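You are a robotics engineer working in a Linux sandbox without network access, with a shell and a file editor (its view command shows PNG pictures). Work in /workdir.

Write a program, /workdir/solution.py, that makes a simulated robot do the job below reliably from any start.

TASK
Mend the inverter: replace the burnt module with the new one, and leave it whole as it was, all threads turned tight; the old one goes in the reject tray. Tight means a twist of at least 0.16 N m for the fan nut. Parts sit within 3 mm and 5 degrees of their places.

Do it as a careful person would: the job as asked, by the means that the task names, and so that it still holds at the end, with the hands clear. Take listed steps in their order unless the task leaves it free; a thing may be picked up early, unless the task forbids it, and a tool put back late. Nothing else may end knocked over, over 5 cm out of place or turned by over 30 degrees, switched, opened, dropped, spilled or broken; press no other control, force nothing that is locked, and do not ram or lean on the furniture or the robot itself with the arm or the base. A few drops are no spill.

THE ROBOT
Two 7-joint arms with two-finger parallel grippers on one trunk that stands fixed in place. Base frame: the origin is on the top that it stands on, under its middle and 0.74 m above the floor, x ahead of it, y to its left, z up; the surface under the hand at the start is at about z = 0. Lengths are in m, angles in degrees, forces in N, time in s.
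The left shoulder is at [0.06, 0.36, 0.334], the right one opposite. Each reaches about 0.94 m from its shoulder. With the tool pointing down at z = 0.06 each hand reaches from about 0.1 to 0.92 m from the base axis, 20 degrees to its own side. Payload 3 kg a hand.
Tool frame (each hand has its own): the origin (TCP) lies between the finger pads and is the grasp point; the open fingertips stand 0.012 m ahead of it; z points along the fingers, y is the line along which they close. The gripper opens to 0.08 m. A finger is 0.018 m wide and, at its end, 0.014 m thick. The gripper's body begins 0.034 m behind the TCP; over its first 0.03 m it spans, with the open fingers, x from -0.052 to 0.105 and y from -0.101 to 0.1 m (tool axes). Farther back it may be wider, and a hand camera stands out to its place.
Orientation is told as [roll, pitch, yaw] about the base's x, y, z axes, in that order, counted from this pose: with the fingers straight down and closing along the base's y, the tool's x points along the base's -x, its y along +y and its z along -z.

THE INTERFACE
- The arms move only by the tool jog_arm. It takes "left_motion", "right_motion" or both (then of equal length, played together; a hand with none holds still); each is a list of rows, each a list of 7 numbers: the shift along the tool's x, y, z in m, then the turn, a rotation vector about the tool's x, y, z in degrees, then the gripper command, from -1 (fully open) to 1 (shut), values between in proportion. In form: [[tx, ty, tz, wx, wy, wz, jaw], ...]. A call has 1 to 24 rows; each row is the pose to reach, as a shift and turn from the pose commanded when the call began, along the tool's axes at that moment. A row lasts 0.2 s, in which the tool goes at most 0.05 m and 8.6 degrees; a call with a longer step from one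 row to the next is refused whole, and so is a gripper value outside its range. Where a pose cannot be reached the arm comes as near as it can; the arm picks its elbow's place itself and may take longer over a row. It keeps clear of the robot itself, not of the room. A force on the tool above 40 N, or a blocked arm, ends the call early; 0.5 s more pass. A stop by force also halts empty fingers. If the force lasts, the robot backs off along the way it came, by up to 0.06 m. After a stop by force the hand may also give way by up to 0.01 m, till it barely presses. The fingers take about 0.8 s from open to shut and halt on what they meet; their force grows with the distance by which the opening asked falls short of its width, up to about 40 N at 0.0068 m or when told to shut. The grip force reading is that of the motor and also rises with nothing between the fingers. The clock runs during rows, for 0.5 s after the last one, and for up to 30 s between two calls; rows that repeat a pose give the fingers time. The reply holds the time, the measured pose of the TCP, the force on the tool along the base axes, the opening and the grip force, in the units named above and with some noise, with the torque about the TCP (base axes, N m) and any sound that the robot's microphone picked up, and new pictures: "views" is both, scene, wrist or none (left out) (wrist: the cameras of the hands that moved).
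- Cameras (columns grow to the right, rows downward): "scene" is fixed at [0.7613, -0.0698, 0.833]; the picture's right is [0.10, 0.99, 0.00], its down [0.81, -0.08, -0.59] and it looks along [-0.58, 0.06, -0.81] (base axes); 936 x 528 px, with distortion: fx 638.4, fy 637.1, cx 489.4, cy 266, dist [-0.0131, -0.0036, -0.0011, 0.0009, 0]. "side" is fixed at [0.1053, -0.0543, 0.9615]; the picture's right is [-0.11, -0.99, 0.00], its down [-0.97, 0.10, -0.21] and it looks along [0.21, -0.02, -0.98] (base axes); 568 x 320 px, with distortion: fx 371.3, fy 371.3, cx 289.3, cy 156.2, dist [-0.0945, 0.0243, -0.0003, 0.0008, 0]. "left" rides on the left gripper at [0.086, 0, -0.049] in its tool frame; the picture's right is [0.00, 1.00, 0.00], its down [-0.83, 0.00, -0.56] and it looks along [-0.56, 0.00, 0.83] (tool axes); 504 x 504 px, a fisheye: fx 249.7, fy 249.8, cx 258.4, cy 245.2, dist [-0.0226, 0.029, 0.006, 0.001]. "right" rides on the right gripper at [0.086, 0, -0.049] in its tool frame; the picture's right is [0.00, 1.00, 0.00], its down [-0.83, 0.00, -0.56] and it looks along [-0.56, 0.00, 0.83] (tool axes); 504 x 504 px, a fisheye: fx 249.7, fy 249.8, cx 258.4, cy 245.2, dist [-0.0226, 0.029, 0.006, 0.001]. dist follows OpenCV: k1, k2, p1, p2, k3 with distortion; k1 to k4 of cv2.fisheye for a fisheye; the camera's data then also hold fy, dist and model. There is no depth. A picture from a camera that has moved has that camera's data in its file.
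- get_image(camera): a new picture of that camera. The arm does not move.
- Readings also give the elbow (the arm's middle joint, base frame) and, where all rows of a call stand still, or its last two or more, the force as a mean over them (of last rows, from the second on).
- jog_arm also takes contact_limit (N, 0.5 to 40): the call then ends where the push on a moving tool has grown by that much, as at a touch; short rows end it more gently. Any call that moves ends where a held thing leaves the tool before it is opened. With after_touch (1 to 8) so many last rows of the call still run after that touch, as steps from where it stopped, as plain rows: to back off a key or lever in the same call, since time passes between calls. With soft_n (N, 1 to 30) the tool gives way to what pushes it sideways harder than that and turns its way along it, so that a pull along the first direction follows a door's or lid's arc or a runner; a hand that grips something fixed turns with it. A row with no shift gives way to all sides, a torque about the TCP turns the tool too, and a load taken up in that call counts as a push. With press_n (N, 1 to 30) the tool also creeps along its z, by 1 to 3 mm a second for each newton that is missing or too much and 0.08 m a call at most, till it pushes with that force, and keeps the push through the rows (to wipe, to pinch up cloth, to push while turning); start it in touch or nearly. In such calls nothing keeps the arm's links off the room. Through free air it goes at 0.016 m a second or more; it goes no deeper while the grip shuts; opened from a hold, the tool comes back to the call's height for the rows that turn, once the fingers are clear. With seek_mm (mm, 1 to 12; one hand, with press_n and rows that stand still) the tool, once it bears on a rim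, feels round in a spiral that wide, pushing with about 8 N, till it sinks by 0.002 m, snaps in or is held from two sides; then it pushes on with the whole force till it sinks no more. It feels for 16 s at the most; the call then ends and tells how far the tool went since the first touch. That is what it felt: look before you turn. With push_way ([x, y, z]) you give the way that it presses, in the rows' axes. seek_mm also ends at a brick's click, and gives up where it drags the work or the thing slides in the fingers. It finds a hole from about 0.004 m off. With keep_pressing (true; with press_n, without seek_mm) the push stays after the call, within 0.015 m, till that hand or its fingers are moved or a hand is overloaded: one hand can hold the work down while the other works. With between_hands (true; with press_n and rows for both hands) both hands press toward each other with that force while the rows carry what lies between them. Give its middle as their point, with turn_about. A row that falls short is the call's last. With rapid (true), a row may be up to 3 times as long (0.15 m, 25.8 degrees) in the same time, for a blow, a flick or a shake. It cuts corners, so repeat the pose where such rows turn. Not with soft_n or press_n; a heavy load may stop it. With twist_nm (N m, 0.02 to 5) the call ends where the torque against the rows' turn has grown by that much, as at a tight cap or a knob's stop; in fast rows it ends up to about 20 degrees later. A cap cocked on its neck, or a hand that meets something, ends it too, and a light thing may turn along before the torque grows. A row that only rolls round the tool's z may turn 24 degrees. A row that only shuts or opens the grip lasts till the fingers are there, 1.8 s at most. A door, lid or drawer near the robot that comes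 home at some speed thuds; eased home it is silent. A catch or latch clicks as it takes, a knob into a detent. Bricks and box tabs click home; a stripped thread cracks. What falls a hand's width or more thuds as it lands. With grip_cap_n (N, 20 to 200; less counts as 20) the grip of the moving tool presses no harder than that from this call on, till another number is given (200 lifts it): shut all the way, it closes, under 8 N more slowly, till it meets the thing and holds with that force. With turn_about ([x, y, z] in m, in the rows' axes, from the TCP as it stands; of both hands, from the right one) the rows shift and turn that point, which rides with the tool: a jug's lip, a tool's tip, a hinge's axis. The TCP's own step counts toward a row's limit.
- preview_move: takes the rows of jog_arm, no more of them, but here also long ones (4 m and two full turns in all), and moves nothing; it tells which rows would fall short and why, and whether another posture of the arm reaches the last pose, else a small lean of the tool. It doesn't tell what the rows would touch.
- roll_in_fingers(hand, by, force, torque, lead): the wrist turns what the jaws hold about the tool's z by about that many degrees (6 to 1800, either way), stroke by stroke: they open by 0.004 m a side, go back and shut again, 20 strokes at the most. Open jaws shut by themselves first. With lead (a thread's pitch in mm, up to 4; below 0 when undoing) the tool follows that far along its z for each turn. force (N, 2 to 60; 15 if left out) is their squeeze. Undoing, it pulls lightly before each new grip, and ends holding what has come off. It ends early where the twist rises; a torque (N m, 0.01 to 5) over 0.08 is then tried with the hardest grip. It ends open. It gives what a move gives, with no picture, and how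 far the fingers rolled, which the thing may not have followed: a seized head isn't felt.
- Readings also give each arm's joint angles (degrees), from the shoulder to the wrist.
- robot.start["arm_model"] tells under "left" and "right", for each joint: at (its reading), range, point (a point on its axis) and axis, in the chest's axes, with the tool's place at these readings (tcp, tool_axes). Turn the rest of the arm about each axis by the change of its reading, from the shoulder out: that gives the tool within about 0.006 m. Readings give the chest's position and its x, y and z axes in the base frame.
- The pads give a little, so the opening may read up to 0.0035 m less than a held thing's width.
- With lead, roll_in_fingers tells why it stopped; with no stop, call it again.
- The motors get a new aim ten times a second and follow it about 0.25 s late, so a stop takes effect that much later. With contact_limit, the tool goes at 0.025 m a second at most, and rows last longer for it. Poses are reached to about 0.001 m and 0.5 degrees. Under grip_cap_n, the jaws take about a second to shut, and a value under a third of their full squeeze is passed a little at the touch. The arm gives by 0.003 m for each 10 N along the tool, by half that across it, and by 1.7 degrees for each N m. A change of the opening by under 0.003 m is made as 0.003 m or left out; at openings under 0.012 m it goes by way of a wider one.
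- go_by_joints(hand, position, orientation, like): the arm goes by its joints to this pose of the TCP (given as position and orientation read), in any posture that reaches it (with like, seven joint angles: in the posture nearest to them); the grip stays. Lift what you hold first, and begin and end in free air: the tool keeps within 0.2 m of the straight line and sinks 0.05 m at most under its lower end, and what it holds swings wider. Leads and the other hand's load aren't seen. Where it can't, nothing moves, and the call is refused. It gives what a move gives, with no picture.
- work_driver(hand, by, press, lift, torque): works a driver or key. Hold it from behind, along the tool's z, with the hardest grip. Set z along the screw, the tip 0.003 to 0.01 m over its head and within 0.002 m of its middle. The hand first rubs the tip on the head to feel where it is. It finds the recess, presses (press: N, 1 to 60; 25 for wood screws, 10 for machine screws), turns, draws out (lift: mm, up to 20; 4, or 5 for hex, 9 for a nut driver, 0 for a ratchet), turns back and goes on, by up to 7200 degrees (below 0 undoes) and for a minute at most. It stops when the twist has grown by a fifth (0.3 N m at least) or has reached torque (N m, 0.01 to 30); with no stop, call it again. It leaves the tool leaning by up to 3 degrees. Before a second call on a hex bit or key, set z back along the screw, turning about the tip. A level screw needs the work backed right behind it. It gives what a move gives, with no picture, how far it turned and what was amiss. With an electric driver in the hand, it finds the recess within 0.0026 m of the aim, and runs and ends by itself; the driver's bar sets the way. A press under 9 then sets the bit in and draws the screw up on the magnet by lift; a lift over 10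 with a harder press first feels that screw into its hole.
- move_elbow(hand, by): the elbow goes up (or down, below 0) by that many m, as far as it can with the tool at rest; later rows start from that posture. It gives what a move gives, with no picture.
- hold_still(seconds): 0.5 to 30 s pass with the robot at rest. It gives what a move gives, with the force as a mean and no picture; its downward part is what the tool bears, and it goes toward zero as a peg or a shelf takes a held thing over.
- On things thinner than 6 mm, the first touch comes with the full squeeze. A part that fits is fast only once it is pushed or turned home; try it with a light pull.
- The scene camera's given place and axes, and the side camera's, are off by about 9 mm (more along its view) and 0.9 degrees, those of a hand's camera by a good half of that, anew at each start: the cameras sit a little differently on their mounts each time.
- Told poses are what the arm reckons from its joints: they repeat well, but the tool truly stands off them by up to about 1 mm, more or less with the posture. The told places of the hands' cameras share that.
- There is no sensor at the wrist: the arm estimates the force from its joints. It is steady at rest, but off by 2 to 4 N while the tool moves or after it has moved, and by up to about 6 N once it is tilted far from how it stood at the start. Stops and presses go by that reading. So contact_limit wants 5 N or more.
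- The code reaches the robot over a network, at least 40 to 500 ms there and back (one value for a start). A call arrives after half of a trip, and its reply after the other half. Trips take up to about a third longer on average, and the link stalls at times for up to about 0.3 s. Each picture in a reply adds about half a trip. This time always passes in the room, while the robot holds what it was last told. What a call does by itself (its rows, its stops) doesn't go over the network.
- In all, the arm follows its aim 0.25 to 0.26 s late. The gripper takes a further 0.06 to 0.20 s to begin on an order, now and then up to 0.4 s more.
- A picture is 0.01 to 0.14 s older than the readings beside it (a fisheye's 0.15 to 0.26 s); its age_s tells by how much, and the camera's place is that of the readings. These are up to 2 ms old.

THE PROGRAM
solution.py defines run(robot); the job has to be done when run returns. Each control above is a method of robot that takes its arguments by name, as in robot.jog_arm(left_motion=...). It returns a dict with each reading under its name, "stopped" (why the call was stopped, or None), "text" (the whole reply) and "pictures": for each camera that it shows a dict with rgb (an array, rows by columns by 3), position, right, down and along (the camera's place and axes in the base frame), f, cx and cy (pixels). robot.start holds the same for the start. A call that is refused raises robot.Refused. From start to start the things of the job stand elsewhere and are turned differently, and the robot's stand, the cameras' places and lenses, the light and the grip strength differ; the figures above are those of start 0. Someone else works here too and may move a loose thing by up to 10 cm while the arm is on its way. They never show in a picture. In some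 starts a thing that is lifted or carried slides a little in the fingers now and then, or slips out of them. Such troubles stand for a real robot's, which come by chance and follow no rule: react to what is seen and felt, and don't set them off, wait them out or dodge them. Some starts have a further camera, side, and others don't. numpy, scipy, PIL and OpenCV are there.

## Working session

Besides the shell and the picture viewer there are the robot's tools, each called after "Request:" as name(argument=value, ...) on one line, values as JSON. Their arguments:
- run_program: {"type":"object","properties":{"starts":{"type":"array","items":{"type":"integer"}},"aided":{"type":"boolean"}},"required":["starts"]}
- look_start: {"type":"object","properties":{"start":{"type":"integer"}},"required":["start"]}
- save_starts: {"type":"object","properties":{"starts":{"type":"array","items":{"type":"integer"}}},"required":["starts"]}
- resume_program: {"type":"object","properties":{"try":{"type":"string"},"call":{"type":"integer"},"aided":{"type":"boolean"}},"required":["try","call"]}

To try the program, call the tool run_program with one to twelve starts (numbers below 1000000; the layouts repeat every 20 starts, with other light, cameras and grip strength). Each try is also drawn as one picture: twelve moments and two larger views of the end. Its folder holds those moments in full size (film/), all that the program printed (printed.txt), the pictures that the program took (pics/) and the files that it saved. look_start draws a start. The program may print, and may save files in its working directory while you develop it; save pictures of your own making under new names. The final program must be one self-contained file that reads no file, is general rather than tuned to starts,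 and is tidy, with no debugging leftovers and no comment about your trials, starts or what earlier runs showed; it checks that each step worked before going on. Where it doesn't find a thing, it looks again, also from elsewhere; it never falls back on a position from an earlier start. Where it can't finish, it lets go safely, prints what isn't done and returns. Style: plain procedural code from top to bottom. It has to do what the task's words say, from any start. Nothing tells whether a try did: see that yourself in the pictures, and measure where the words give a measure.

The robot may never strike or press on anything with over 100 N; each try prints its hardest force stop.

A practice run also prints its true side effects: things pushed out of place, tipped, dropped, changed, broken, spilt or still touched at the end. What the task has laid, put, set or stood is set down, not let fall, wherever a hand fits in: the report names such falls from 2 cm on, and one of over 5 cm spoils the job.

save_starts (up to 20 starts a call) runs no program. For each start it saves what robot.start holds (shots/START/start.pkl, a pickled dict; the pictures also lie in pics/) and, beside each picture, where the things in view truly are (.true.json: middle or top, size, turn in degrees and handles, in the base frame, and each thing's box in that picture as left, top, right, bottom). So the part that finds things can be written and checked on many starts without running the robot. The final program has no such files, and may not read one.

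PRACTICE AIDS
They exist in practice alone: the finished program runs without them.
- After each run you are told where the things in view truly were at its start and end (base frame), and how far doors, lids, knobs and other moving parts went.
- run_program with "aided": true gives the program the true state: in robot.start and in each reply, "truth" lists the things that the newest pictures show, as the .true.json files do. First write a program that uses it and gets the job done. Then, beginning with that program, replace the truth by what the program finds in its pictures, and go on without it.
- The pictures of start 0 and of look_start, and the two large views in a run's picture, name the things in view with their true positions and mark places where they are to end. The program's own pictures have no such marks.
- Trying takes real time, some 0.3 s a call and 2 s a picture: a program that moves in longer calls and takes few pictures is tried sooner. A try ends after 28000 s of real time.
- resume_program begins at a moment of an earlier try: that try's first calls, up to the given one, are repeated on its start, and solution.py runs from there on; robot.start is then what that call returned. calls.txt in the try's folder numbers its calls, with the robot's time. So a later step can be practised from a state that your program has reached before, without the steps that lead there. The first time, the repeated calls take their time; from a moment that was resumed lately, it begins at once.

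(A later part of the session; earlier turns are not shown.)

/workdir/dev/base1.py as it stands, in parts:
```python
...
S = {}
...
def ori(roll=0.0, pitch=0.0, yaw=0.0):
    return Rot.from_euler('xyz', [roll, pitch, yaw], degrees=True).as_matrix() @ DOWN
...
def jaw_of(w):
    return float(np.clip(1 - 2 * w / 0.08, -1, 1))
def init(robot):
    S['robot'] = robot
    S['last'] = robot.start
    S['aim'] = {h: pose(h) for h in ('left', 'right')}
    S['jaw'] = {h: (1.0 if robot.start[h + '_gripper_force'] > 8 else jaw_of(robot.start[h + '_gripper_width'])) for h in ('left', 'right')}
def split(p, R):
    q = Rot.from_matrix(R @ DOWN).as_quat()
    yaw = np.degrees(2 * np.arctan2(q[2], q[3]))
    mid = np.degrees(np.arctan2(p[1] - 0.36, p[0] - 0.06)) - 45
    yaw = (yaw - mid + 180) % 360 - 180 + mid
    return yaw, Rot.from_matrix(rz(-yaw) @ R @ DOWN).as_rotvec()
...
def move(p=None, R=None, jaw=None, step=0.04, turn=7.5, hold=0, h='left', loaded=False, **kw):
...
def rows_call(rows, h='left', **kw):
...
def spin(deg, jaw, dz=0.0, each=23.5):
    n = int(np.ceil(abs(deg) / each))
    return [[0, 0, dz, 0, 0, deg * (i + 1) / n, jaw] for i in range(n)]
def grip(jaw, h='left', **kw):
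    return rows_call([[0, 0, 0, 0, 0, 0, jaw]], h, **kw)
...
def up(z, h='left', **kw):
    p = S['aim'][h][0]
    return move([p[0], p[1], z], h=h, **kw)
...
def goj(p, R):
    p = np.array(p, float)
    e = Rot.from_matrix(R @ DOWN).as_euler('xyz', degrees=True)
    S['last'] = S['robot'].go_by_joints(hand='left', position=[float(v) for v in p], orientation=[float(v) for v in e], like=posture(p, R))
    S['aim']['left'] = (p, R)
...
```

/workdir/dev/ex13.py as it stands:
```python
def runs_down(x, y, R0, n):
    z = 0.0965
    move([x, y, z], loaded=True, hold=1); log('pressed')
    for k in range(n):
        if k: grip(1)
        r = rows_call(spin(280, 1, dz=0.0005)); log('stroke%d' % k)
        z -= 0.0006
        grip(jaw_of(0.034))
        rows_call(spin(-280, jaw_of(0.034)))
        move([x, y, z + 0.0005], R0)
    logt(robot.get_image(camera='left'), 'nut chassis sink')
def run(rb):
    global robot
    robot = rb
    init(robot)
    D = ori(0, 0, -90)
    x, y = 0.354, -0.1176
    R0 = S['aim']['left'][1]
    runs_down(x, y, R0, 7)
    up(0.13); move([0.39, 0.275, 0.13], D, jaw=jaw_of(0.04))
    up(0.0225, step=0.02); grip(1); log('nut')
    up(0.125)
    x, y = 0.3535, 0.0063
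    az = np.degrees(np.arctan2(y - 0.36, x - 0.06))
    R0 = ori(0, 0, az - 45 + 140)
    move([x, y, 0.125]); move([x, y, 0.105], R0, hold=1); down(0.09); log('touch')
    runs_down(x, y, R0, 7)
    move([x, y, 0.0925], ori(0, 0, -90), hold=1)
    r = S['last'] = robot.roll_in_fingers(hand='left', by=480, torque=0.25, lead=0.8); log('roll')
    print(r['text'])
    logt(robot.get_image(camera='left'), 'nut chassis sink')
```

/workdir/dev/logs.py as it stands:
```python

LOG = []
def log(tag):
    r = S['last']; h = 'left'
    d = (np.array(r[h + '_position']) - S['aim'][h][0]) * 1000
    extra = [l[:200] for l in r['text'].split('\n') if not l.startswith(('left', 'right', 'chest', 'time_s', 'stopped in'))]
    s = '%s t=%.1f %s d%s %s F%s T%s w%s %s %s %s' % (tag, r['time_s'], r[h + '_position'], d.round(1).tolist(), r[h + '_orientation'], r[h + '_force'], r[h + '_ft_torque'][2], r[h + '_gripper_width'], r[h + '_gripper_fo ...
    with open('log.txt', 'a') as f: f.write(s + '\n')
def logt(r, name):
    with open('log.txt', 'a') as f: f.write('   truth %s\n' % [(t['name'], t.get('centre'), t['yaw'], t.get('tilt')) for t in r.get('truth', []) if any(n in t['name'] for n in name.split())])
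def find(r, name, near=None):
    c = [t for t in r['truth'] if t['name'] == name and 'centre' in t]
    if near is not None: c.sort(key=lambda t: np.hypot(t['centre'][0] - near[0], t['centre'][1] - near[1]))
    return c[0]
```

Request:
resume_program(try="runs/013_start1", call=379, aided=true)

```text
start 1: the program crashed; ended at 573 s after 44 calls; force stops 0; side effects: md nut0 is still touched; picture: runs/015_start1/film.png
truly, at the start (base frame, m): finned heat sink middle [0.354, -0.055, 0.06], turned -90.0 degrees; fan bracket middle [0.354, -0.055, 0.084], turned -90.0 degrees; new module middle [0.251, -0.041, 0.018], turned 100.0 degrees; fan nut middle [0.354, 0.007, 0.085], turned -90.0 degrees; fan nut middle [0.354, -0.117, 0.085], turned -90.0 degrees; burnt module middle [0.354, -0.055, 0.035], turned -90.0 degrees; reject tray top [0.337, -0.37, 0.012], turned -90.0 degrees; inverter leaflet middle [0.671, -0.05, 0.133], turned -94.0 degrees; inverter chassis middle [0.372, -0.055, 0.047], turned -90.0 degrees; repair kit board middle [0.377, -0.055, 0.006], turned -90.0 degrees; reject tray middle [0.337, -0.37, 0.023], turned -90.0 degrees
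truly, at the end (base frame, m): finned heat sink middle [0.354, -0.055, 0.06], turned -90.0 degrees; fan bracket middle [0.354, -0.055, 0.084], turned -90.0 degrees; new module middle [0.353, -0.056, 0.035], turned 90.0 degrees; fan nut middle [0.355, 0.008, 0.098], turned -19.0 degrees; fan nut middle [0.353, -0.118, 0.085], turned 173.0 degrees; burnt module middle [0.337, -0.36, 0.022], turned -90.0 degrees; reject tray top [0.337, -0.37, 0.012], turned -90.0 degrees; inverter chassis middle [0.371, -0.056, 0.047], turned -90.0 degrees; repair kit board middle [0.377, -0.055, 0.006], turned -90.0 degrees; inverter leaflet middle [0.671, -0.05, 0.133], turned -94.0 degrees; reject tray middle [0.337, -0.37, 0.023], turned -90.0 degrees
time_s: 572.8
left_position: [0.3546, 0.0081, 0.1048]
left_orientation: [-0.1, 0.5, 39.1]
left_force: [1.9, 1.1, 0.4]
left_ft_torque: [-0.17, 0.26, 0.02]
left_gripper_width: 0.0226
left_gripper_force: 30.7
left_joint angles: [163.3, -24.9, -118.9, 142.7, -42.9, 32.0, 119.2]
left_elbow: [0.2431, 0.3399, 0.6038]
left hand out of reach, approached as far as the arm can: row 3 (row 3: joint 1, 7 at its end (1 is at the shoulder); short by 0.004 m and 0.0 degrees)
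right_position: [0.3013, -0.6198, 0.4002]
right_orientation: [-0.1, 0.0, 0.0]
right_force: [-0.1, 1.0, -1.2]
right_ft_torque: [0.01, 0.1, -0.08]
right_gripper_width: 0.08
right_gripper_force: 0.1
right_joint angles: [-13.9, -42.2, -26.4, 142.8, -18.0, 76.9, -29.9]
right_elbow: [-0.102, -0.3581, 0.618]
left joints allow a turn about the tool's z of: [340.0, 0.0]
chest position: [0.0002, 0.0, 0.3341]
chest axes: [[1.0, 0.0, 0.0], [0.0, 1.0, 0.0], [0.0, 0.0, 1.0]]
Traceback (most recent call last):
  File "solution.py", line 147, in run
    move([x, y, 0.125]); move([x, y, 0.105], R0, hold=1); down(0.09); log('touch')
                                                          ~~~~^^^^^^
  File "solution.py", line 89, in down
    return move([p[0], p[1], z], contact_limit=limit, step=0.002, h=h)
  File "solution.py", line 57, in move
    print(r['text']); raise Trouble('fell short')
                      ^^^^^^^^^^^^^^^^^^^^^^^^^^^
<run_path>.Trouble: fell short
```

```bash
cd /workdir; grep -v stroke runs/015_start1/log.txt | cut -c1-330; tail -4 runs/015_start1/calls.txt
```

```text
pressed t=492.5 [0.3544, -0.1173, 0.0975] d[0.4, 0.3, 1.0] [0.4, 0.1, 36.5] F[2.8, 1.1, 2.7] T0.16 w0.0218 31.4  
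   truth [('finned heat sink', [0.354, -0.055, 0.06], -90.0, 0), ('fan nut', [0.39, 0.275, 0.015], -147.0, 0), ('fan nut', [0.353, -0.118, 0.085], 173.0, 0), ('inverter chassis', [0.371, -0.056, 0.047], -90.0, 0)]
nut t=563.8 [0.388, 0.2748, 0.0217] d[-1.0, -0.3, -0.5] [0.3, -0.4, -90.0] F[2.0, 2.6, 0.7] T0.13 w0.0226 30.6  
420 565.3 s jog_arm
421 567.4 s jog_arm
422 571.6 s jog_arm
423 572.8 s jog_arm
```

```bash
cd /workdir; 
python3 - <<'E'
s=open('dev/logs.py').read()
s=s.replace("'STOP' if r['stopped'] else '', extra or '')","str(np.round(r[h + '_joint angles']).astype(int).tolist()).replace(' ', '') + (' STOP' if r['stopped'] else ''), extra or '')")
open('dev/logs.py','w').write(s)
s=open('dev/ex13.py').read()
a=s.index("    x, y = 0.354, -0.1176"); b=s.index("    x, y = 0.3535")
s=s[:a]+s[b:]
s=s.replace("move([x, y, 0.125]); move([x, y, 0.105], R0, hold=1)","log('before'); goj([x, y, 0.16], D); log('goj'); move([x, y, 0.105], R0, hold=1)")
open('dev/ex13.py','w').write(s)
E
cat dev/base1.py dev/logs.py dev/ex13.py > solution.py
```

```text
(no output)
```

Request:
resume_program(try="runs/015_start1", call=420, aided=true)

```text
start 1: the program ran to its end; ended at 674 s after 42 calls; force stops 0; side effects: none; picture: runs/016_start1/film.png
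truly, at the start (base frame, m): finned heat sink middle [0.354, -0.055, 0.06], turned -90.0 degrees; fan bracket middle [0.354, -0.055, 0.084], turned -90.0 degrees; new module middle [0.251, -0.041, 0.018], turned 100.0 degrees; fan nut middle [0.354, 0.007, 0.085], turned -90.0 degrees; fan nut middle [0.354, -0.117, 0.085], turned -90.0 degrees; burnt module middle [0.354, -0.055, 0.035], turned -90.0 degrees; reject tray top [0.337, -0.37, 0.012], turned -90.0 degrees; inverter leaflet middle [0.671, -0.05, 0.133], turned -94.0 degrees; inverter chassis middle [0.372, -0.055, 0.047], turned -90.0 degrees; repair kit board middle [0.377, -0.055, 0.006], turned -90.0 degrees; reject tray middle [0.337, -0.37, 0.023], turned -90.0 degrees
truly, at the end (base frame, m): finned heat sink middle [0.354, -0.055, 0.06], turned -90.0 degrees; fan bracket middle [0.354, -0.054, 0.084], turned -90.0 degrees; new module middle [0.353, -0.055, 0.035], turned 90.0 degrees; fan nut middle [0.353, 0.007, 0.085], turned -155.0 degrees; fan nut middle [0.353, -0.117, 0.085], turned 173.0 degrees; burnt module middle [0.337, -0.36, 0.022], turned -90.0 degrees; reject tray top [0.337, -0.37, 0.012], turned -90.0 degrees; inverter chassis middle [0.371, -0.055, 0.047], turned -90.0 degrees; repair kit board middle [0.377, -0.055, 0.006], turned -90.0 degrees; inverter leaflet middle [0.671, -0.05, 0.133], turned -94.0 degrees; reject tray middle [0.337, -0.37, 0.023], turned -90.0 degrees
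time_s: 673.8
left_position: [0.3528, 0.0068, 0.0911]
left_orientation: [0.0, 0.2, 138.3]
left_force: [3.0, 1.0, 1.3]
left_mean force: [3.23, 1.24, 1.34]
left_ft_torque: [-0.16, 0.35, 0.11]
left_gripper_width: 0.0368
left_gripper_force: 0.1
left_joint angles: [10.9, 16.4, 35.7, 144.4, -24.1, 23.7, -154.1]
left_elbow: [0.202, 0.284, 0.6179]
right_position: [0.3013, -0.6197, 0.4001]
right_orientation: [-0.1, 0.0, 0.0]
right_force: [0.2, 1.0, -2.7]
right_mean force: [0.36, 0.95, -2.55]
right_ft_torque: [-0.03, 0.14, -0.01]
right_gripper_width: 0.08
right_gripper_force: 0.1
right_joint angles: [-14.0, -42.2, -26.4, 142.8, -17.9, 76.8, -29.9]
right_elbow: [-0.102, -0.3581, 0.618]
chest position: [0.0002, 0.0, 0.3341]
chest axes: [[1.0, 0.0, 0.0], [0.0, 1.0, 0.0], [0.0, 0.0, 1.0]]
fingers rolled: 311.0
strokes: 4
stopped: the twist at the wrist rose to the torque asked for
```

```bash
cd /workdir; cat runs/016_start1/log.txt | cut -c1-330; tail -4 runs/016_start1/calls.txt
```

```text
before t=565.3 [0.3882, 0.2754, 0.1241] d[0.0, 0.0, 0.0] [0.3, -0.3, -90.0] F[2.3, 0.4, 0.2] T0.06 w0.0226 31.5 [80,-24,-77,164,-50,31,-41] 
goj t=568.4 [0.3532, 0.0058, 0.1594] d[-0.3, -0.5, -0.6] [0.2, 0.0, -90.0] F[2.7, 0.7, -0.3] T0.06 w0.0226 31.0 [61,2,-11,145,0,32,-40] 
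touch t=574.7 [0.3532, 0.0067, 0.0969] d[-0.4, 0.4, 0.0] [0.2, 0.2, 44.8] F[1.6, 2.1, 1.2] T0.12 w0.0216 30.6 [72,13,-20,145,11,24,87] STOP 
pressed t=575.7 [0.3532, 0.0067, 0.0969] d[-0.3, 0.4, 0.4] [0.1, 0.1, 44.8] F[2.5, 2.4, 0.9] T0.11 w0.0218 30.7 [72,13,-20,145,11,23,87] 
stroke0 t=579.0 [0.3527, 0.0068, 0.0965] d[-0.8, 0.5, 0.5] [0.0, 0.1, 124.2] F[0.3, 3.7, 2.6] T0.0 w0.0216 30.9 [22,14,26,145,-15,23,-175] 
stroke1 t=588.8 [0.3528, 0.0068, 0.0959] d[-0.7, 0.5, 0.0] [0.1, -0.1, 124.1] F[-0.6, 4.0, 2.4] T0.03 w0.0226 31.1 [22,14,26,145,-15,24,-175] 
stroke2 t=598.3 [0.3528, 0.0068, 0.0951] d[-0.7, 0.5, -0.2] [0.0, 0.2, 124.5] F[-1.4, 5.0, 1.4] T0.13 w0.023 31.2 [20,14,27,145,-16,23,-173] 
stroke3 t=608.2 [0.353, 0.0067, 0.0942] d[-0.5, 0.4, -0.5] [-0.2, 0.1, 124.4] F[-0.4, 2.2, -0.1] T0.0 w0.023 30.8 [21,14,27,145,-17,23,-173] 
stroke4 t=617.9 [0.3526, 0.007, 0.0941] d[-0.9, 0.7, 0.0] [-0.1, 0.1, 124.3] F[0.2, 2.4, 0.6] T0.03 w0.0218 30.9 [22,14,26,145,-16,23,-174] 
stroke5 t=627.5 [0.3532, 0.0065, 0.0933] d[-0.3, 0.2, -0.2] [0.0, 0.0, 124.3] F[1.2, 3.8, 1.6] T0.02 w0.0221 30.9 [21,14,27,145,-16,23,-174] 
stroke6 t=636.8 [0.3526, 0.0068, 0.0926] d[-0.9, 0.5, -0.3] [0.0, -0.1, 124.4] F[0.3, 4.5, 1.1] T-0.01 w0.023 30.5 [19,15,28,145,-18,23,-172] 
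   truth [('finned heat sink', [0.354, -0.055, 0.06], -90.0, 0), ('fan nut', [0.353, 0.007, 0.085], 175.0, 0), ('fan nut', [0.353, -0.117, 0.085], 173.0, 0), ('inverter chassis', [0.371, -0.055, 0.047], -90.0, 0)]
roll t=673.8 [0.3528, 0.0068, 0.0911] d[-0.7, 0.5, -1.4] [0.0, 0.2, 138.3] F[3.0, 1.0, 1.3] T0.11 w0.0368 0.1 [11,16,36,144,-24,24,-154] STOP ['fingers rolled: 311.0', 'strokes: 4', 'stopped: the twist at the wrist rose to the torque asked for']
   truth [('finned heat sink', [0.354, -0.055, 0.06], -90.0, 0), ('fan nut', [0.353, 0.007, 0.085], -155.0, 0), ('fan nut', [0.353, -0.117, 0.085], 173.0, 0), ('inverter chassis', [0.371, -0.055, 0.047], -90.0, 0)]
459 642.0 s get_image
460 646.5 s jog_arm
461 673.8 s roll_in_fingers
462 673.9 s get_image
```

```bash
cd /workdir; 
cat > dev/ex14.py <<'E'
def torque(n=5):
    T = []
    for i in range(n):
        S['last'] = robot.hold_still(seconds=0.5); T.append(S['last']['left_ft_torque'][2])
    return np.mean(T), np.std(T)
def note(tag):
    t = torque()
    r = robot.get_image(camera='left')
    with open('log.txt', 'a') as f: f.write('%s yaw %.1f cmd %.1f T %.3f %.3f F %s %s\n' % (tag, S['last']['left_orientation'][2], split(*S['aim']['left'])[0], t[0], t[1], S['last']['left_mean force'], [(t['name'][:5], t['yaw']) for t in r['truth'] if t['name'] in ('fan nut', 'inverter chassis')]))
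def run(rb):
    global robot
    robot = rb
    init(robot)
    move([0.353, 0.0068, 0.0925], ori(0, 0, -45), hold=1)
    note('open')
    rows_call([[0, 0, 0, 0, 0, 3, S['jaw']['left']]] * 2); note('open+')
    rows_call([[0, 0, 0, 0, 0, -3, S['jaw']['left']]] * 2); note('open-')
    grip(1); log('grip'); note('grip')
    for k in range(24):
        r = rows_call([[0, 0, 0, 0, 0, 1.0 if k < 8 else 3.0, 1]] * 2)
        if 'heard' in r['text'] or r['stopped']: log('!')
        note('step')
    grip(jaw_of(0.034)); note('open')
E
cat dev/base1.py dev/logs.py dev/ex14.py > solution.py
```

```text
(no output)
```

Request:
resume_program(try="runs/016_start1", call=462, aided=true)

```text
start 1: the program ran to its end; ended at 879 s after 204 calls; force stops 0; side effects: none; picture: runs/017_start1/film.png
truly, at the start (base frame, m): finned heat sink middle [0.354, -0.055, 0.06], turned -90.0 degrees; fan bracket middle [0.354, -0.055, 0.084], turned -90.0 degrees; new module middle [0.251, -0.041, 0.018], turned 100.0 degrees; fan nut middle [0.354, 0.007, 0.085], turned -90.0 degrees; fan nut middle [0.354, -0.117, 0.085], turned -90.0 degrees; burnt module middle [0.354, -0.055, 0.035], turned -90.0 degrees; reject tray top [0.337, -0.37, 0.012], turned -90.0 degrees; inverter leaflet middle [0.671, -0.05, 0.133], turned -94.0 degrees; inverter chassis middle [0.372, -0.055, 0.047], turned -90.0 degrees; repair kit board middle [0.377, -0.055, 0.006], turned -90.0 degrees; reject tray middle [0.337, -0.37, 0.023], turned -90.0 degrees
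truly, at the end (base frame, m): finned heat sink middle [0.354, -0.054, 0.06], turned -90.0 degrees; fan bracket middle [0.354, -0.054, 0.084], turned -90.0 degrees; new module middle [0.353, -0.055, 0.035], turned 90.0 degrees; fan nut middle [0.353, 0.007, 0.085], turned 148.0 degrees; fan nut middle [0.353, -0.117, 0.085], turned 174.0 degrees; burnt module middle [0.337, -0.36, 0.022], turned -90.0 degrees; reject tray top [0.337, -0.37, 0.012], turned -90.0 degrees; inverter chassis middle [0.371, -0.055, 0.047], turned -90.0 degrees; repair kit board middle [0.377, -0.055, 0.006], turned -90.0 degrees; inverter leaflet middle [0.671, -0.05, 0.133], turned -94.0 degrees; reject tray middle [0.337, -0.37, 0.023], turned -90.0 degrees
```

```bash
cd /workdir; cat runs/017_start1/log.txt | cut -c1-230
```

```text
open yaw -45.0 cmd -45.0 T 0.014 0.008 F [2.7, 1.17, 0.29] [('fan n', -155.0), ('fan n', 173.0), ('inver', -90.0)]
open+ yaw -48.1 cmd -48.0 T 0.060 0.006 F [2.14, 0.93, 0.2] [('fan n', -155.0), ('fan n', 173.0), ('inver', -90.0)]
open- yaw -45.3 cmd -45.0 T 0.086 0.005 F [2.89, 1.42, 0.22] [('fan n', -155.0), ('fan n', 173.0), ('inver', -90.0)]
grip t=701.3 [0.3528, 0.0067, 0.0924] d[-0.2, -0.1, -0.1] [-0.3, 0.0, -44.8] F[3.0, -0.9, 0.2] T0.12 w0.0218 30.8 [41,13,9,145,-4,22,8] 
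grip yaw -45.0 cmd -45.0 T 0.154 0.034 F [3.18, 1.63, 0.89] [('fan n', -156.0), ('fan n', 173.0), ('inver', -90.0)]
step yaw -45.9 cmd -46.0 T 0.130 0.052 F [2.65, 1.84, 1.59] [('fan n', -157.0), ('fan n', 173.0), ('inver', -90.0)]
step yaw -47.0 cmd -47.0 T 0.122 0.043 F [2.55, 2.05, 0.1] [('fan n', -158.0), ('fan n', 173.0), ('inver', -90.0)]
step yaw -47.9 cmd -48.0 T 0.066 0.038 F [2.62, 0.34, 0.85] [('fan n', -159.0), ('fan n', 173.0), ('inver', -90.0)]
step yaw -48.9 cmd -49.0 T 0.138 0.007 F [2.12, 0.49, 0.01] [('fan n', -160.0), ('fan n', 173.0), ('inver', -90.0)]
step yaw -49.9 cmd -50.0 T 0.080 0.032 F [2.18, 1.55, 2.32] [('fan n', -161.0), ('fan n', 173.0), ('inver', -90.0)]
step yaw -50.8 cmd -51.0 T 0.096 0.035 F [2.97, 0.62, 2.43] [('fan n', -162.0), ('fan n', 173.0), ('inver', -90.0)]
step yaw -51.9 cmd -52.0 T 0.112 0.015 F [3.24, 0.18, 1.15] [('fan n', -164.0), ('fan n', 173.0), ('inver', -90.0)]
step yaw -52.9 cmd -53.0 T 0.126 0.039 F [2.99, -0.07, -0.15] [('fan n', -164.0), ('fan n', 173.0), ('inver', -90.0)]
step yaw -55.9 cmd -56.0 T 0.094 0.025 F [2.92, 0.98, 0.76] [('fan n', -168.0), ('fan n', 173.0), ('inver', -90.0)]
step yaw -58.8 cmd -59.0 T 0.034 0.045 F [3.47, 0.69, 0.96] [('fan n', -170.0), ('fan n', 173.0), ('inver', -90.0)]
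step yaw -62.0 cmd -62.0 T -0.002 0.013 F [2.68, 0.67, 2.24] [('fan n', -174.0), ('fan n', 173.0), ('inver', -90.0)]
! t=783.7 [0.3528, 0.0067, 0.0922] d[-0.2, -0.1, -0.3] [0.0, 0.0, -64.9] F[4.3, -0.5, 0.8] T0.18 w0.0218 30.7 [37,13,12,145,-7,22,-9] ['heard: pop']
step yaw -65.0 cmd -65.0 T 0.116 0.019 F [3.53, 1.31, 1.01] [('fan n', -177.0), ('fan n', 173.0), ('inver', -90.0)]
step yaw -67.9 cmd -68.0 T 0.096 0.036 F [3.05, 0.82, 2.21] [('fan n', -179.0), ('fan n', 173.0), ('inver', -90.0)]
step yaw -70.8 cmd -71.0 T 0.068 0.037 F [2.49, 0.3, 1.01] [('fan n', 178.0), ('fan n', 173.0), ('inver', -90.0)]
step yaw -73.8 cmd -74.0 T 0.172 0.050 F [3.4, 1.15, 1.27] [('fan n', 175.0), ('fan n', 173.0), ('inver', -90.0)]
step yaw -76.8 cmd -77.0 T 0.230 0.033 F [2.2, 1.35, 1.98] [('fan n', 172.0), ('fan n', 173.0), ('inver', -90.0)]
step yaw -80.0 cmd -80.0 T 0.056 0.014 F [2.29, 0.48, 2.01] [('fan n', 169.0), ('fan n', 173.0), ('inver', -90.0)]
step yaw -83.0 cmd -83.0 T 0.144 0.048 F [2.38, 1.21, 0.96] [('fan n', 165.0), ('fan n', 173.0), ('inver', -90.0)]
step yaw -85.9 cmd -86.0 T 0.150 0.041 F [3.39, 0.73, 1.32] [('fan n', 163.0), ('fan n', 173.0), ('inver', -90.0)]
! t=838.9 [0.3529, 0.0068, 0.0922] d[-0.1, 0.0, -0.3] [0.0, -0.2, -88.7] F[4.9, -0.4, 0.5] T0.22 w0.0218 31.1 [33,13,16,145,-9,22,-32] ['heard: pop']
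step yaw -88.9 cmd -89.0 T 0.112 0.029 F [2.79, 0.4, 1.2] [('fan n', 160.0), ('fan n', 173.0), ('inver', -90.0)]
step yaw -91.9 cmd -92.0 T 0.138 0.030 F [2.49, 1.38, -1.05] [('fan n', 157.0), ('fan n', 174.0), ('inver', -90.0)]
step yaw -94.9 cmd -95.0 T 0.026 0.042 F [3.66, 0.43, 0.69] [('fan n', 154.0), ('fan n', 174.0), ('inver', -90.0)]
step yaw -97.9 cmd -98.0 T 0.128 0.075 F [1.33, 1.04, 1.28] [('fan n', 151.0), ('fan n', 174.0), ('inver', -90.0)]
step yaw -100.8 cmd -101.0 T 0.128 0.025 F [3.04, 2.09, 0.44] [('fan n', 148.0), ('fan n', 174.0), ('inver', -90.0)]
open yaw -100.8 cmd -101.0 T 0.082 0.007 F [2.08, 1.33, 0.33] [('fan n', 148.0), ('fan n', 174.0), ('inver', -90.0)]
```

```bash
cd /workdir; 
cat > dev/ex15.py <<'E'
def torque(n=3):
    T = []
    for i in range(n):
        S['last'] = robot.hold_still(seconds=0.5); T.append(S['last']['left_ft_torque'][2])
        if 'heard' in S['last']['text']: log('!')
    return np.mean(T), np.std(T)
def note(tag):
    t = torque()
    r = robot.get_image(camera='left')
    with open('log.txt', 'a') as f: f.write('%s lag %.1f cmd %.1f T %.3f %.3f Fz %s %s\n' % (tag, (S['last']['left_orientation'][2] - split(*S['aim']['left'])[0] + 180) % 360 - 180, split(*S['aim']['left'])[0], t[0], t[1], S['last']['left_mean force'][2], [t['yaw'] for t in r['truth'] if t['name'] in ('fan nut', 'inverter chassis')]))
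def work(y, steps, start):
    up(0.125, loaded=True); move([0.353, y, 0.125], ori(0, 0, start)); up(0.0925, step=0.02, hold=1)
    note('open')
    grip(1)
    for s in steps:
        r = rows_call(spin(s, 1, each=12))
        if 'heard' in r['text'] or r['stopped']: log('!')
        note('step')
        if abs(S['last']['left_ft_torque'][2]) > 0.6: break
    grip(jaw_of(0.034))
def run(rb):
    global robot
    robot = rb
    init(robot)
    work(-0.1175, [200, 30, 20], 30)
    work(0.0068, [200, 30, 20], 30)
    work(-0.1175, [10] * 4, -45)
    work(0.0068, [10] * 4, -45)
    work(-0.1175, [10] * 10, -45)
    work(0.0068, [10] * 10, -45)
E
cat dev/base1.py dev/logs.py dev/ex15.py > solution.py
```

```text
(no output)
```

Request:
resume_program(try="runs/016_start1", call=459, aided=true)

```text
start 1: the program ran to its end; ended at 869 s after 225 calls; force stops 0; side effects: none; picture: runs/018_start1/film.png
truly, at the start (base frame, m): finned heat sink middle [0.354, -0.055, 0.06], turned -90.0 degrees; fan bracket middle [0.354, -0.055, 0.084], turned -90.0 degrees; new module middle [0.251, -0.041, 0.018], turned 100.0 degrees; fan nut middle [0.354, 0.007, 0.085], turned -90.0 degrees; fan nut middle [0.354, -0.117, 0.085], turned -90.0 degrees; burnt module middle [0.354, -0.055, 0.035], turned -90.0 degrees; reject tray top [0.337, -0.37, 0.012], turned -90.0 degrees; inverter leaflet middle [0.671, -0.05, 0.133], turned -94.0 degrees; inverter chassis middle [0.372, -0.055, 0.047], turned -90.0 degrees; repair kit board middle [0.377, -0.055, 0.006], turned -90.0 degrees; reject tray middle [0.337, -0.37, 0.023], turned -90.0 degrees
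truly, at the end (base frame, m): finned heat sink middle [0.354, -0.055, 0.06], turned -90.0 degrees; fan bracket middle [0.354, -0.055, 0.084], turned -90.0 degrees; new module middle [0.353, -0.055, 0.035], turned 90.0 degrees; fan nut middle [0.353, 0.007, 0.085], turned -165.0 degrees; fan nut middle [0.353, -0.117, 0.085], turned -163.0 degrees; burnt module middle [0.337, -0.36, 0.022], turned -90.0 degrees; reject tray top [0.337, -0.37, 0.012], turned -90.0 degrees; inverter chassis middle [0.371, -0.055, 0.047], turned -90.0 degrees; repair kit board middle [0.377, -0.055, 0.006], turned -90.0 degrees; inverter leaflet middle [0.671, -0.05, 0.133], turned -94.0 degrees; reject tray middle [0.337, -0.37, 0.023], turned -90.0 degrees
```

```bash
cd /workdir; cat runs/018_start1/log.txt | cut -c1-230
```

```text
open lag 0.2 cmd 30.0 T -0.013 0.005 Fz 0.17 [175.0, 173.0, -90.0]
step lag -0.0 cmd -170.0 T 0.077 0.005 Fz 0.83 [175.0, -26.0, -90.0]
step lag 0.2 cmd -200.0 T 0.110 0.022 Fz 1.59 [175.0, -56.0, -90.0]
step lag 0.0 cmd -220.0 T 0.180 0.016 Fz -0.06 [175.0, -76.0, -90.0]
open lag 0.1 cmd 30.0 T 0.017 0.012 Fz 0.33 [175.0, -76.0, -90.0]
step lag 0.3 cmd -170.0 T 0.117 0.012 Fz 1.31 [-13.0, -76.0, -90.0]
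step lag 0.2 cmd -200.0 T 0.043 0.026 Fz 0.71 [-43.0, -76.0, -90.0]
step lag 0.2 cmd -220.0 T 0.123 0.033 Fz 1.16 [-63.0, -76.0, -90.0]
open lag 0.0 cmd -45.0 T 0.060 0.000 Fz 0.53 [-63.0, -76.0, -90.0]
step lag 0.0 cmd -55.0 T 0.060 0.016 Fz 0.58 [-63.0, -78.0, -90.0]
step lag 0.2 cmd -65.0 T 0.113 0.050 Fz 2.18 [-63.0, -88.0, -90.0]
step lag 0.1 cmd -75.0 T 0.107 0.031 Fz 1.31 [-63.0, -98.0, -90.0]
step lag 0.4 cmd -85.0 T 0.043 0.068 Fz 0.95 [-63.0, -107.0, -90.0]
open lag 0.1 cmd -45.0 T 0.130 0.000 Fz 1.24 [-63.0, -107.0, -90.0]
step lag 0.4 cmd -55.0 T 0.130 0.022 Fz 0.86 [-73.0, -107.0, -90.0]
step lag 0.5 cmd -65.0 T 0.147 0.012 Fz 0.73 [-84.0, -107.0, -90.0]
step lag 0.3 cmd -75.0 T 0.200 0.022 Fz 1.12 [-94.0, -107.0, -90.0]
step lag 0.2 cmd -85.0 T 0.197 0.012 Fz 0.83 [-105.0, -107.0, -90.0]
open lag 0.1 cmd -45.0 T 0.037 0.005 Fz 1.19 [-105.0, -107.0, -90.0]
step lag 0.3 cmd -55.0 T 0.250 0.050 Fz 1.39 [-105.0, -118.0, -90.0]
step lag 0.5 cmd -65.0 T 0.193 0.059 Fz 1.8 [-105.0, -128.0, -90.0]
step lag 0.4 cmd -75.0 T 0.300 0.014 Fz 1.08 [-105.0, -139.0, -90.0]
step lag 0.3 cmd -85.0 T 0.227 0.005 Fz 1.3 [-105.0, -149.0, -90.0]
step lag 0.3 cmd -95.0 T 0.307 0.052 Fz 1.3 [-105.0, -159.0, -90.0]
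step lag 0.3 cmd -105.0 T 0.277 0.039 Fz 1.58 [-105.0, -160.0, -90.0]
step lag 0.3 cmd -115.0 T 0.147 0.090 Fz 2.3 [-105.0, -160.0, -90.0]
step lag -0.0 cmd -125.0 T 0.003 0.087 Fz 0.7 [-105.0, -160.0, -90.0]
step lag 0.1 cmd -135.0 T 0.027 0.031 Fz 2.3 [-105.0, -160.0, -90.0]
step lag 0.6 cmd -145.0 T 0.287 0.033 Fz 1.98 [-105.0, -163.0, -90.0]
open lag 0.0 cmd -45.0 T 0.090 0.008 Fz 1.42 [-105.0, -163.0, -90.0]
step lag 0.4 cmd -55.0 T 0.190 0.008 Fz 0.98 [-105.0, -163.0, -90.0]
step lag -0.1 cmd -65.0 T 0.107 0.049 Fz 1.18 [-105.0, -163.0, -90.0]
step lag 0.2 cmd -75.0 T 0.080 0.041 Fz 1.53 [-105.0, -163.0, -90.0]
step lag 0.2 cmd -85.0 T 0.247 0.050 Fz 1.9 [-106.0, -163.0, -90.0]
step lag 0.4 cmd -95.0 T 0.280 0.033 Fz 1.51 [-115.0, -163.0, -90.0]
step lag 0.5 cmd -105.0 T 0.227 0.034 Fz 2.34 [-125.0, -163.0, -90.0]
step lag 0.5 cmd -115.0 T 0.223 0.024 Fz 2.25 [-135.0, -163.0, -90.0]
step lag 0.4 cmd -125.0 T 0.237 0.026 Fz 1.17 [-145.0, -163.0, -90.0]
step lag 0.5 cmd -135.0 T 0.323 0.045 Fz 1.98 [-155.0, -163.0, -90.0]
step lag 0.3 cmd -145.0 T 0.287 0.037 Fz 0.17 [-165.0, -163.0, -90.0]
```

```bash
cd /workdir; for s in 1 2 5 10 12 14; do grep -m1 stroke0 runs/011_start$s/log.txt | cut -c1-200; grep -c pull runs/011_start$s/log.txt; grep heard runs/011_start$s/log.txt | cut -c1-20; done; head -12 runs/011_start1/calls.txt | tr '\n' ';'
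cat > dev/ex16.py <<'E'
def torque(n=3):
    T = []
    for i in range(n):
        S['last'] = robot.hold_still(seconds=0.5); T.append(S['last']['left_ft_torque'][2])
        if 'heard' in S['last']['text']: log('!')
    return np.mean(T), np.std(T)
def note(tag):
    t = torque()
    r = robot.get_image(camera='left')
    with open('log.txt', 'a') as f: f.write('%s lag %.1f cmd %.1f T %.3f %.3f w %s %s\n' % (tag, (S['last']['left_orientation'][2] - split(*S['aim']['left'])[0] + 180) % 360 - 180, split(*S['aim']['left'])[0], t[0], t[1], S['last']['left_gripper_width'], [t['yaw'] for t in r['truth'] if t['name'] in ('fan nut', 'inverter chassis')]))
def work(y, steps, start):
    up(0.125, loaded=True); move([0.354, y, 0.125], ori(0, 0, start), jaw=jaw_of(0.034)); up(0.0925, step=0.02, hold=1)
    note('open')
    grip(1)
    for s in steps:
        r = rows_call(spin(s, 1, each=12))
        if 'heard' in r['text'] or r['stopped']: log('!')
        note('step')
        if abs(S['last']['left_ft_torque'][2]) > 0.6: break
    grip(jaw_of(0.034))
def run(rb):
    global robot
    robot = rb
    init(robot)
    work(0.007, [3, 3, 4, 5] + [10] * 9, -45)
    work(-0.117, [-1, -1, -2, -3, -5, -10, -10, -20], -90)
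E
cat dev/base1.py dev/logs.py dev/ex16.py > solution.py
```

```text
stroke0 t=20.6 [0.3538, 0.007, 0.0932] d[-0.2, -0.0, 0.3] [0.0, -0.1, 45.0] F[2.1, 1.6, 0.9] T0.0 w0.0227 31.4  
5
pulled t=247.4 [0.35
stroke0 t=21.2 [0.2534, 0.1069, 0.0929] d[-0.5, -0.1, 0.0] [0.1, 0.0, 42.8] F[-2.4, -1.4, 1.3] T-0.16 w0.0226 29.1  
5
pulled t=259.3 [0.25
stroke0 t=21.3 [0.3546, 0.0573, 0.0933] d[0.6, 0.3, 0.5] [-0.3, -0.1, 49.4] F[2.6, -0.4, -0.7] T0.06 w0.0229 43.1  
5
pulled t=261.8 [0.35
stroke0 t=22.6 [0.2555, 0.1075, 0.0933] d[1.3, 0.3, 0.6] [-0.1, -0.1, 42.7] F[7.8, 0.3, 1.8] T0.15 w0.0224 41.5  
5
pulled t=290.3 [0.25
stroke0 t=18.6 [0.3538, 0.107, 0.0932] d[-0.3, 0.1, 0.4] [-0.2, -0.1, 54.3] F[-0.2, -1.1, 0.5] T0.16 w0.023 30.9  
5
pulled t=237.3 [0.35
stroke0 t=18.7 [0.304, 0.057, 0.0928] d[-0.1, -0.0, 0.2] [-0.2, -0.1, 43.7] F[0.5, 1.5, -0.1] T-0.1 w0.0226 44.0  
5
pulled t=235.9 [0.30
1 1.0 s jog_arm;2 4.0 s jog_arm;3 5.2 s jog_arm;4 7.4 s go_by_joints;5 8.4 s jog_arm;6 8.6 s get_image;7 9.9 s jog_arm;8 10.0 s get_image;9 14.9 s jog_arm;10 15.1 s get_image;11 16.4 s jog_arm;12 17.6 s jog_arm;
```

Request:
resume_program(try="runs/011_start1", call=7, aided=true)

```text
start 1: the program ran to its end; ended at 123 s after 123 calls; force stops 0; side effects: none; picture: runs/019_start1/film.png
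truly, at the start (base frame, m): finned heat sink middle [0.354, -0.055, 0.06], turned -90.0 degrees; fan bracket middle [0.354, -0.055, 0.084], turned -90.0 degrees; new module middle [0.251, -0.041, 0.018], turned 100.0 degrees; fan nut middle [0.354, 0.007, 0.085], turned -90.0 degrees; fan nut middle [0.354, -0.117, 0.085], turned -90.0 degrees; burnt module middle [0.354, -0.055, 0.035], turned -90.0 degrees; reject tray top [0.337, -0.37, 0.012], turned -90.0 degrees; inverter leaflet middle [0.671, -0.05, 0.133], turned -94.0 degrees; inverter chassis middle [0.372, -0.055, 0.047], turned -90.0 degrees; repair kit board middle [0.377, -0.055, 0.006], turned -90.0 degrees; reject tray middle [0.337, -0.37, 0.023], turned -90.0 degrees
truly, at the end (base frame, m): finned heat sink middle [0.354, -0.055, 0.06], turned -90.0 degrees; fan bracket middle [0.354, -0.055, 0.084], turned -90.0 degrees; new module middle [0.251, -0.041, 0.018], turned 100.0 degrees; fan nut middle [0.354, 0.007, 0.085], turned -90.0 degrees; fan nut middle [0.354, -0.117, 0.085], turned -40.0 degrees; burnt module middle [0.354, -0.055, 0.035], turned -90.0 degrees; reject tray top [0.337, -0.37, 0.012], turned -90.0 degrees; inverter chassis middle [0.372, -0.055, 0.047], turned -90.0 degrees; repair kit board middle [0.377, -0.055, 0.006], turned -90.0 degrees; reject tray middle [0.337, -0.37, 0.023], turned -90.0 degrees; inverter leaflet middle [0.671, -0.05, 0.133], turned -94.0 degrees
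```

```bash
cd /workdir; cat runs/019_start1/log.txt | cut -c1-230
```

```text
open lag 0.1 cmd -45.0 T 0.077 0.009 w 0.0334 [-90.0, -90.0, -90.0]
step lag 0.4 cmd -48.0 T 0.240 0.008 w 0.023 [-90.0, -90.0, -90.0]
step lag 0.7 cmd -51.0 T 0.230 0.008 w 0.023 [-90.0, -90.0, -90.0]
step lag 0.5 cmd -55.0 T 0.193 0.009 w 0.0227 [-90.0, -90.0, -90.0]
step lag 0.3 cmd -60.0 T 0.103 0.009 w 0.0224 [-90.0, -90.0, -90.0]
step lag 0.5 cmd -70.0 T 0.473 0.005 w 0.0218 [-90.0, -90.0, -90.0]
step lag 0.7 cmd -80.0 T 0.433 0.009 w 0.0227 [-90.0, -90.0, -90.0]
step lag 0.8 cmd -90.0 T 0.280 0.008 w 0.0232 [-90.0, -90.0, -90.0]
step lag 0.4 cmd -100.0 T 0.077 0.012 w 0.0227 [-90.0, -90.0, -90.0]
step lag 0.0 cmd -110.0 T -0.177 0.054 w 0.0218 [-90.0, -90.0, -90.0]
step lag 0.8 cmd -120.0 T 0.510 0.022 w 0.0222 [-90.0, -90.0, -90.0]
step lag 0.8 cmd -130.0 T 0.260 0.008 w 0.023 [-90.0, -90.0, -90.0]
step lag 0.4 cmd -140.0 T 0.187 0.005 w 0.023 [-90.0, -90.0, -90.0]
step lag 0.4 cmd -150.0 T -0.060 0.000 w 0.0224 [-90.0, -90.0, -90.0]
open lag 0.3 cmd -90.0 T 0.110 0.008 w 0.0344 [-90.0, -90.0, -90.0]
step lag 0.0 cmd -89.0 T -0.097 0.009 w 0.023 [-90.0, -89.0, -90.0]
step lag -0.1 cmd -88.0 T -0.143 0.005 w 0.023 [-90.0, -89.0, -90.0]
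step lag -0.1 cmd -86.0 T -0.103 0.005 w 0.023 [-90.0, -87.0, -90.0]
step lag 0.0 cmd -83.0 T -0.003 0.005 w 0.023 [-90.0, -85.0, -90.0]
step lag -0.2 cmd -78.0 T -0.043 0.005 w 0.023 [-90.0, -80.0, -90.0]
step lag 0.1 cmd -68.0 T 0.153 0.005 w 0.023 [-90.0, -70.0, -90.0]
step lag 0.1 cmd -58.0 T 0.013 0.012 w 0.023 [-90.0, -60.0, -90.0]
step lag 0.2 cmd -38.0 T 0.187 0.005 w 0.023 [-90.0, -40.0, -90.0]
```

```bash
cd /workdir; tail -1 runs/018_start1/calls.txt
python3 - <<'E'
s=open('dev/ex16.py').read()
s=s[:s.index('def run(rb)')].replace('[0.354, y','[0.353, y')
s+='''
def run(rb):
    global robot
    robot = rb
    init(robot)
    work(0.0068, [10] * 16, -20)
    work(-0.1175, [10] * 8, -45)
    work(0.0068, [10] * 6, -45)
    work(0.0068, [-1, -1, -2, -3, -5, -10, -10, -20], -90)
    work(-0.1175, [-1, -1, -2, -3, -5, -10, -10, -20], -90)
'''
open('dev/ex17.py','w').write(s)
E
cat dev/base1.py dev/logs.py dev/ex17.py > solution.py
```

```text
684 869.4 s jog_arm
```

Request:
resume_program(try="runs/018_start1", call=684, aided=true)

```text
start 1: the program ran to its end; ended at 1127 s after 275 calls; force stops 0; side effects: none; picture: runs/020_start1/film.png
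truly, at the start (base frame, m): finned heat sink middle [0.354, -0.055, 0.06], turned -90.0 degrees; fan bracket middle [0.354, -0.055, 0.084], turned -90.0 degrees; new module middle [0.251, -0.041, 0.018], turned 100.0 degrees; fan nut middle [0.354, 0.007, 0.085], turned -90.0 degrees; fan nut middle [0.354, -0.117, 0.085], turned -90.0 degrees; burnt module middle [0.354, -0.055, 0.035], turned -90.0 degrees; reject tray top [0.337, -0.37, 0.012], turned -90.0 degrees; inverter leaflet middle [0.671, -0.05, 0.133], turned -94.0 degrees; inverter chassis middle [0.372, -0.055, 0.047], turned -90.0 degrees; repair kit board middle [0.377, -0.055, 0.006], turned -90.0 degrees; reject tray middle [0.337, -0.37, 0.023], turned -90.0 degrees
truly, at the end (base frame, m): finned heat sink middle [0.354, -0.055, 0.06], turned -90.0 degrees; fan bracket middle [0.354, -0.055, 0.084], turned -90.0 degrees; new module middle [0.353, -0.055, 0.035], turned 90.0 degrees; fan nut middle [0.353, 0.007, 0.085], turned -152.0 degrees; fan nut middle [0.353, -0.117, 0.085], turned -151.0 degrees; burnt module middle [0.337, -0.36, 0.022], turned -90.0 degrees; reject tray top [0.337, -0.37, 0.012], turned -90.0 degrees; inverter chassis middle [0.371, -0.055, 0.047], turned -90.0 degrees; repair kit board middle [0.377, -0.055, 0.006], turned -90.0 degrees; reject tray middle [0.337, -0.37, 0.023], turned -90.0 degrees; inverter leaflet middle [0.671, -0.05, 0.133], turned -94.0 degrees
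```

```bash
cd /workdir; cat runs/020_start1/log.txt | cut -c1-230 | sed 's/step //;s/\.0,/,/g;s/, -90.0]/]/'
```

```text
open lag -0.3 cmd -20.0 T 0.120 0.000 w 0.0338 [-165, -163]
lag -0.2 cmd -30.0 T 0.210 0.029 w 0.0232 [-165, -163]
lag -0.5 cmd -40.0 T 0.003 0.033 w 0.0227 [-165, -163]
lag -0.2 cmd -50.0 T 0.033 0.068 w 0.0218 [-164, -163]
lag 0.0 cmd -60.0 T 0.067 0.042 w 0.0218 [-171, -163]
lag 0.2 cmd -70.0 T 0.207 0.066 w 0.0218 [180, -163]
lag 0.1 cmd -80.0 T 0.393 0.017 w 0.0218 [171, -163]
lag 0.1 cmd -90.0 T 0.160 0.071 w 0.0227 [170, -163]
lag -0.2 cmd -100.0 T 0.130 0.036 w 0.0232 [170, -163]
lag -0.3 cmd -110.0 T 0.013 0.033 w 0.0227 [170, -163]
lag -0.2 cmd -120.0 T -0.003 0.009 w 0.0218 [170, -163]
lag 0.2 cmd -130.0 T 0.230 0.016 w 0.0222 [169, -163]
lag 0.1 cmd -140.0 T 0.143 0.041 w 0.023 [169, -163]
lag -0.1 cmd -150.0 T 0.063 0.025 w 0.023 [169, -163]
lag -0.2 cmd -160.0 T 0.003 0.059 w 0.0224 [169, -163]
lag 0.1 cmd -170.0 T 0.220 0.028 w 0.0218 [169, -163]
lag -0.1 cmd -180.0 T 0.277 0.083 w 0.0227 [168, -163]
open lag -0.2 cmd -45.0 T 0.160 0.008 w 0.0338 [168, -163]
lag 0.3 cmd -55.0 T 0.220 0.079 w 0.0218 [168, -165]
lag 0.1 cmd -65.0 T 0.320 0.029 w 0.0227 [168, -165]
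lag -0.3 cmd -75.0 T 0.027 0.026 w 0.0232 [168, -165]
lag -0.2 cmd -85.0 T 0.043 0.025 w 0.0227 [168, -165]
lag -0.3 cmd -95.0 T -0.177 0.085 w 0.0218 [168, -165]
lag -0.0 cmd -105.0 T 0.247 0.063 w 0.0221 [168, -168]
lag -0.0 cmd -115.0 T 0.130 0.085 w 0.0229 [168, -168]
lag -0.4 cmd -125.0 T -0.060 0.029 w 0.023 [168, -168]
open lag -0.5 cmd -45.0 T 0.107 0.005 w 0.0341 [168, -168]
lag 0.1 cmd -55.0 T 0.183 0.093 w 0.0232 [168, -168]
lag -0.5 cmd -65.0 T -0.007 0.049 w 0.0229 [168, -168]
lag -0.5 cmd -75.0 T -0.257 0.019 w 0.0219 [169, -168]
lag 0.1 cmd -85.0 T 0.310 0.057 w 0.0221 [167, -168]
lag 0.1 cmd -95.0 T 0.180 0.008 w 0.0229 [167, -168]
lag -0.2 cmd -105.0 T 0.080 0.078 w 0.023 [167, -168]
open lag -0.1 cmd -90.0 T -0.070 0.000 w 0.0341 [167, -168]
lag 0.0 cmd -89.0 T 0.050 0.085 w 0.0224 [167, -168]
lag 0.0 cmd -88.0 T 0.160 0.045 w 0.0222 [167, -168]
lag 0.0 cmd -86.0 T 0.247 0.075 w 0.0221 [167, -168]
lag -0.1 cmd -83.0 T 0.237 0.076 w 0.0218 [167, -168]
lag -0.5 cmd -78.0 T 0.057 0.059 w 0.0218 [168, -168]
lag -0.5 cmd -68.0 T 0.063 0.097 w 0.0218 [177, -168]
lag -0.3 cmd -58.0 T -0.100 0.028 w 0.0218 [-173, -168]
lag -0.5 cmd -38.0 T -0.080 0.099 w 0.0218 [-153, -168]
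open lag -0.3 cmd -90.0 T 0.123 0.005 w 0.0338 [-152, -168]
lag -0.4 cmd -89.0 T -0.040 0.067 w 0.0226 [-152, -167]
lag -0.4 cmd -88.0 T -0.067 0.097 w 0.0226 [-152, -166]
lag -0.5 cmd -86.0 T 0.000 0.098 w 0.0227 [-152, -165]
lag -0.4 cmd -83.0 T 0.057 0.092 w 0.0229 [-152, -164]
lag -0.3 cmd -78.0 T -0.050 0.051 w 0.023 [-152, -164]
lag 0.0 cmd -68.0 T 0.120 0.024 w 0.023 [-152, -163]
lag 0.0 cmd -58.0 T 0.197 0.031 w 0.0222 [-152, -163]
lag -0.2 cmd -38.0 T 0.037 0.082 w 0.0218 [-152, -151]
```

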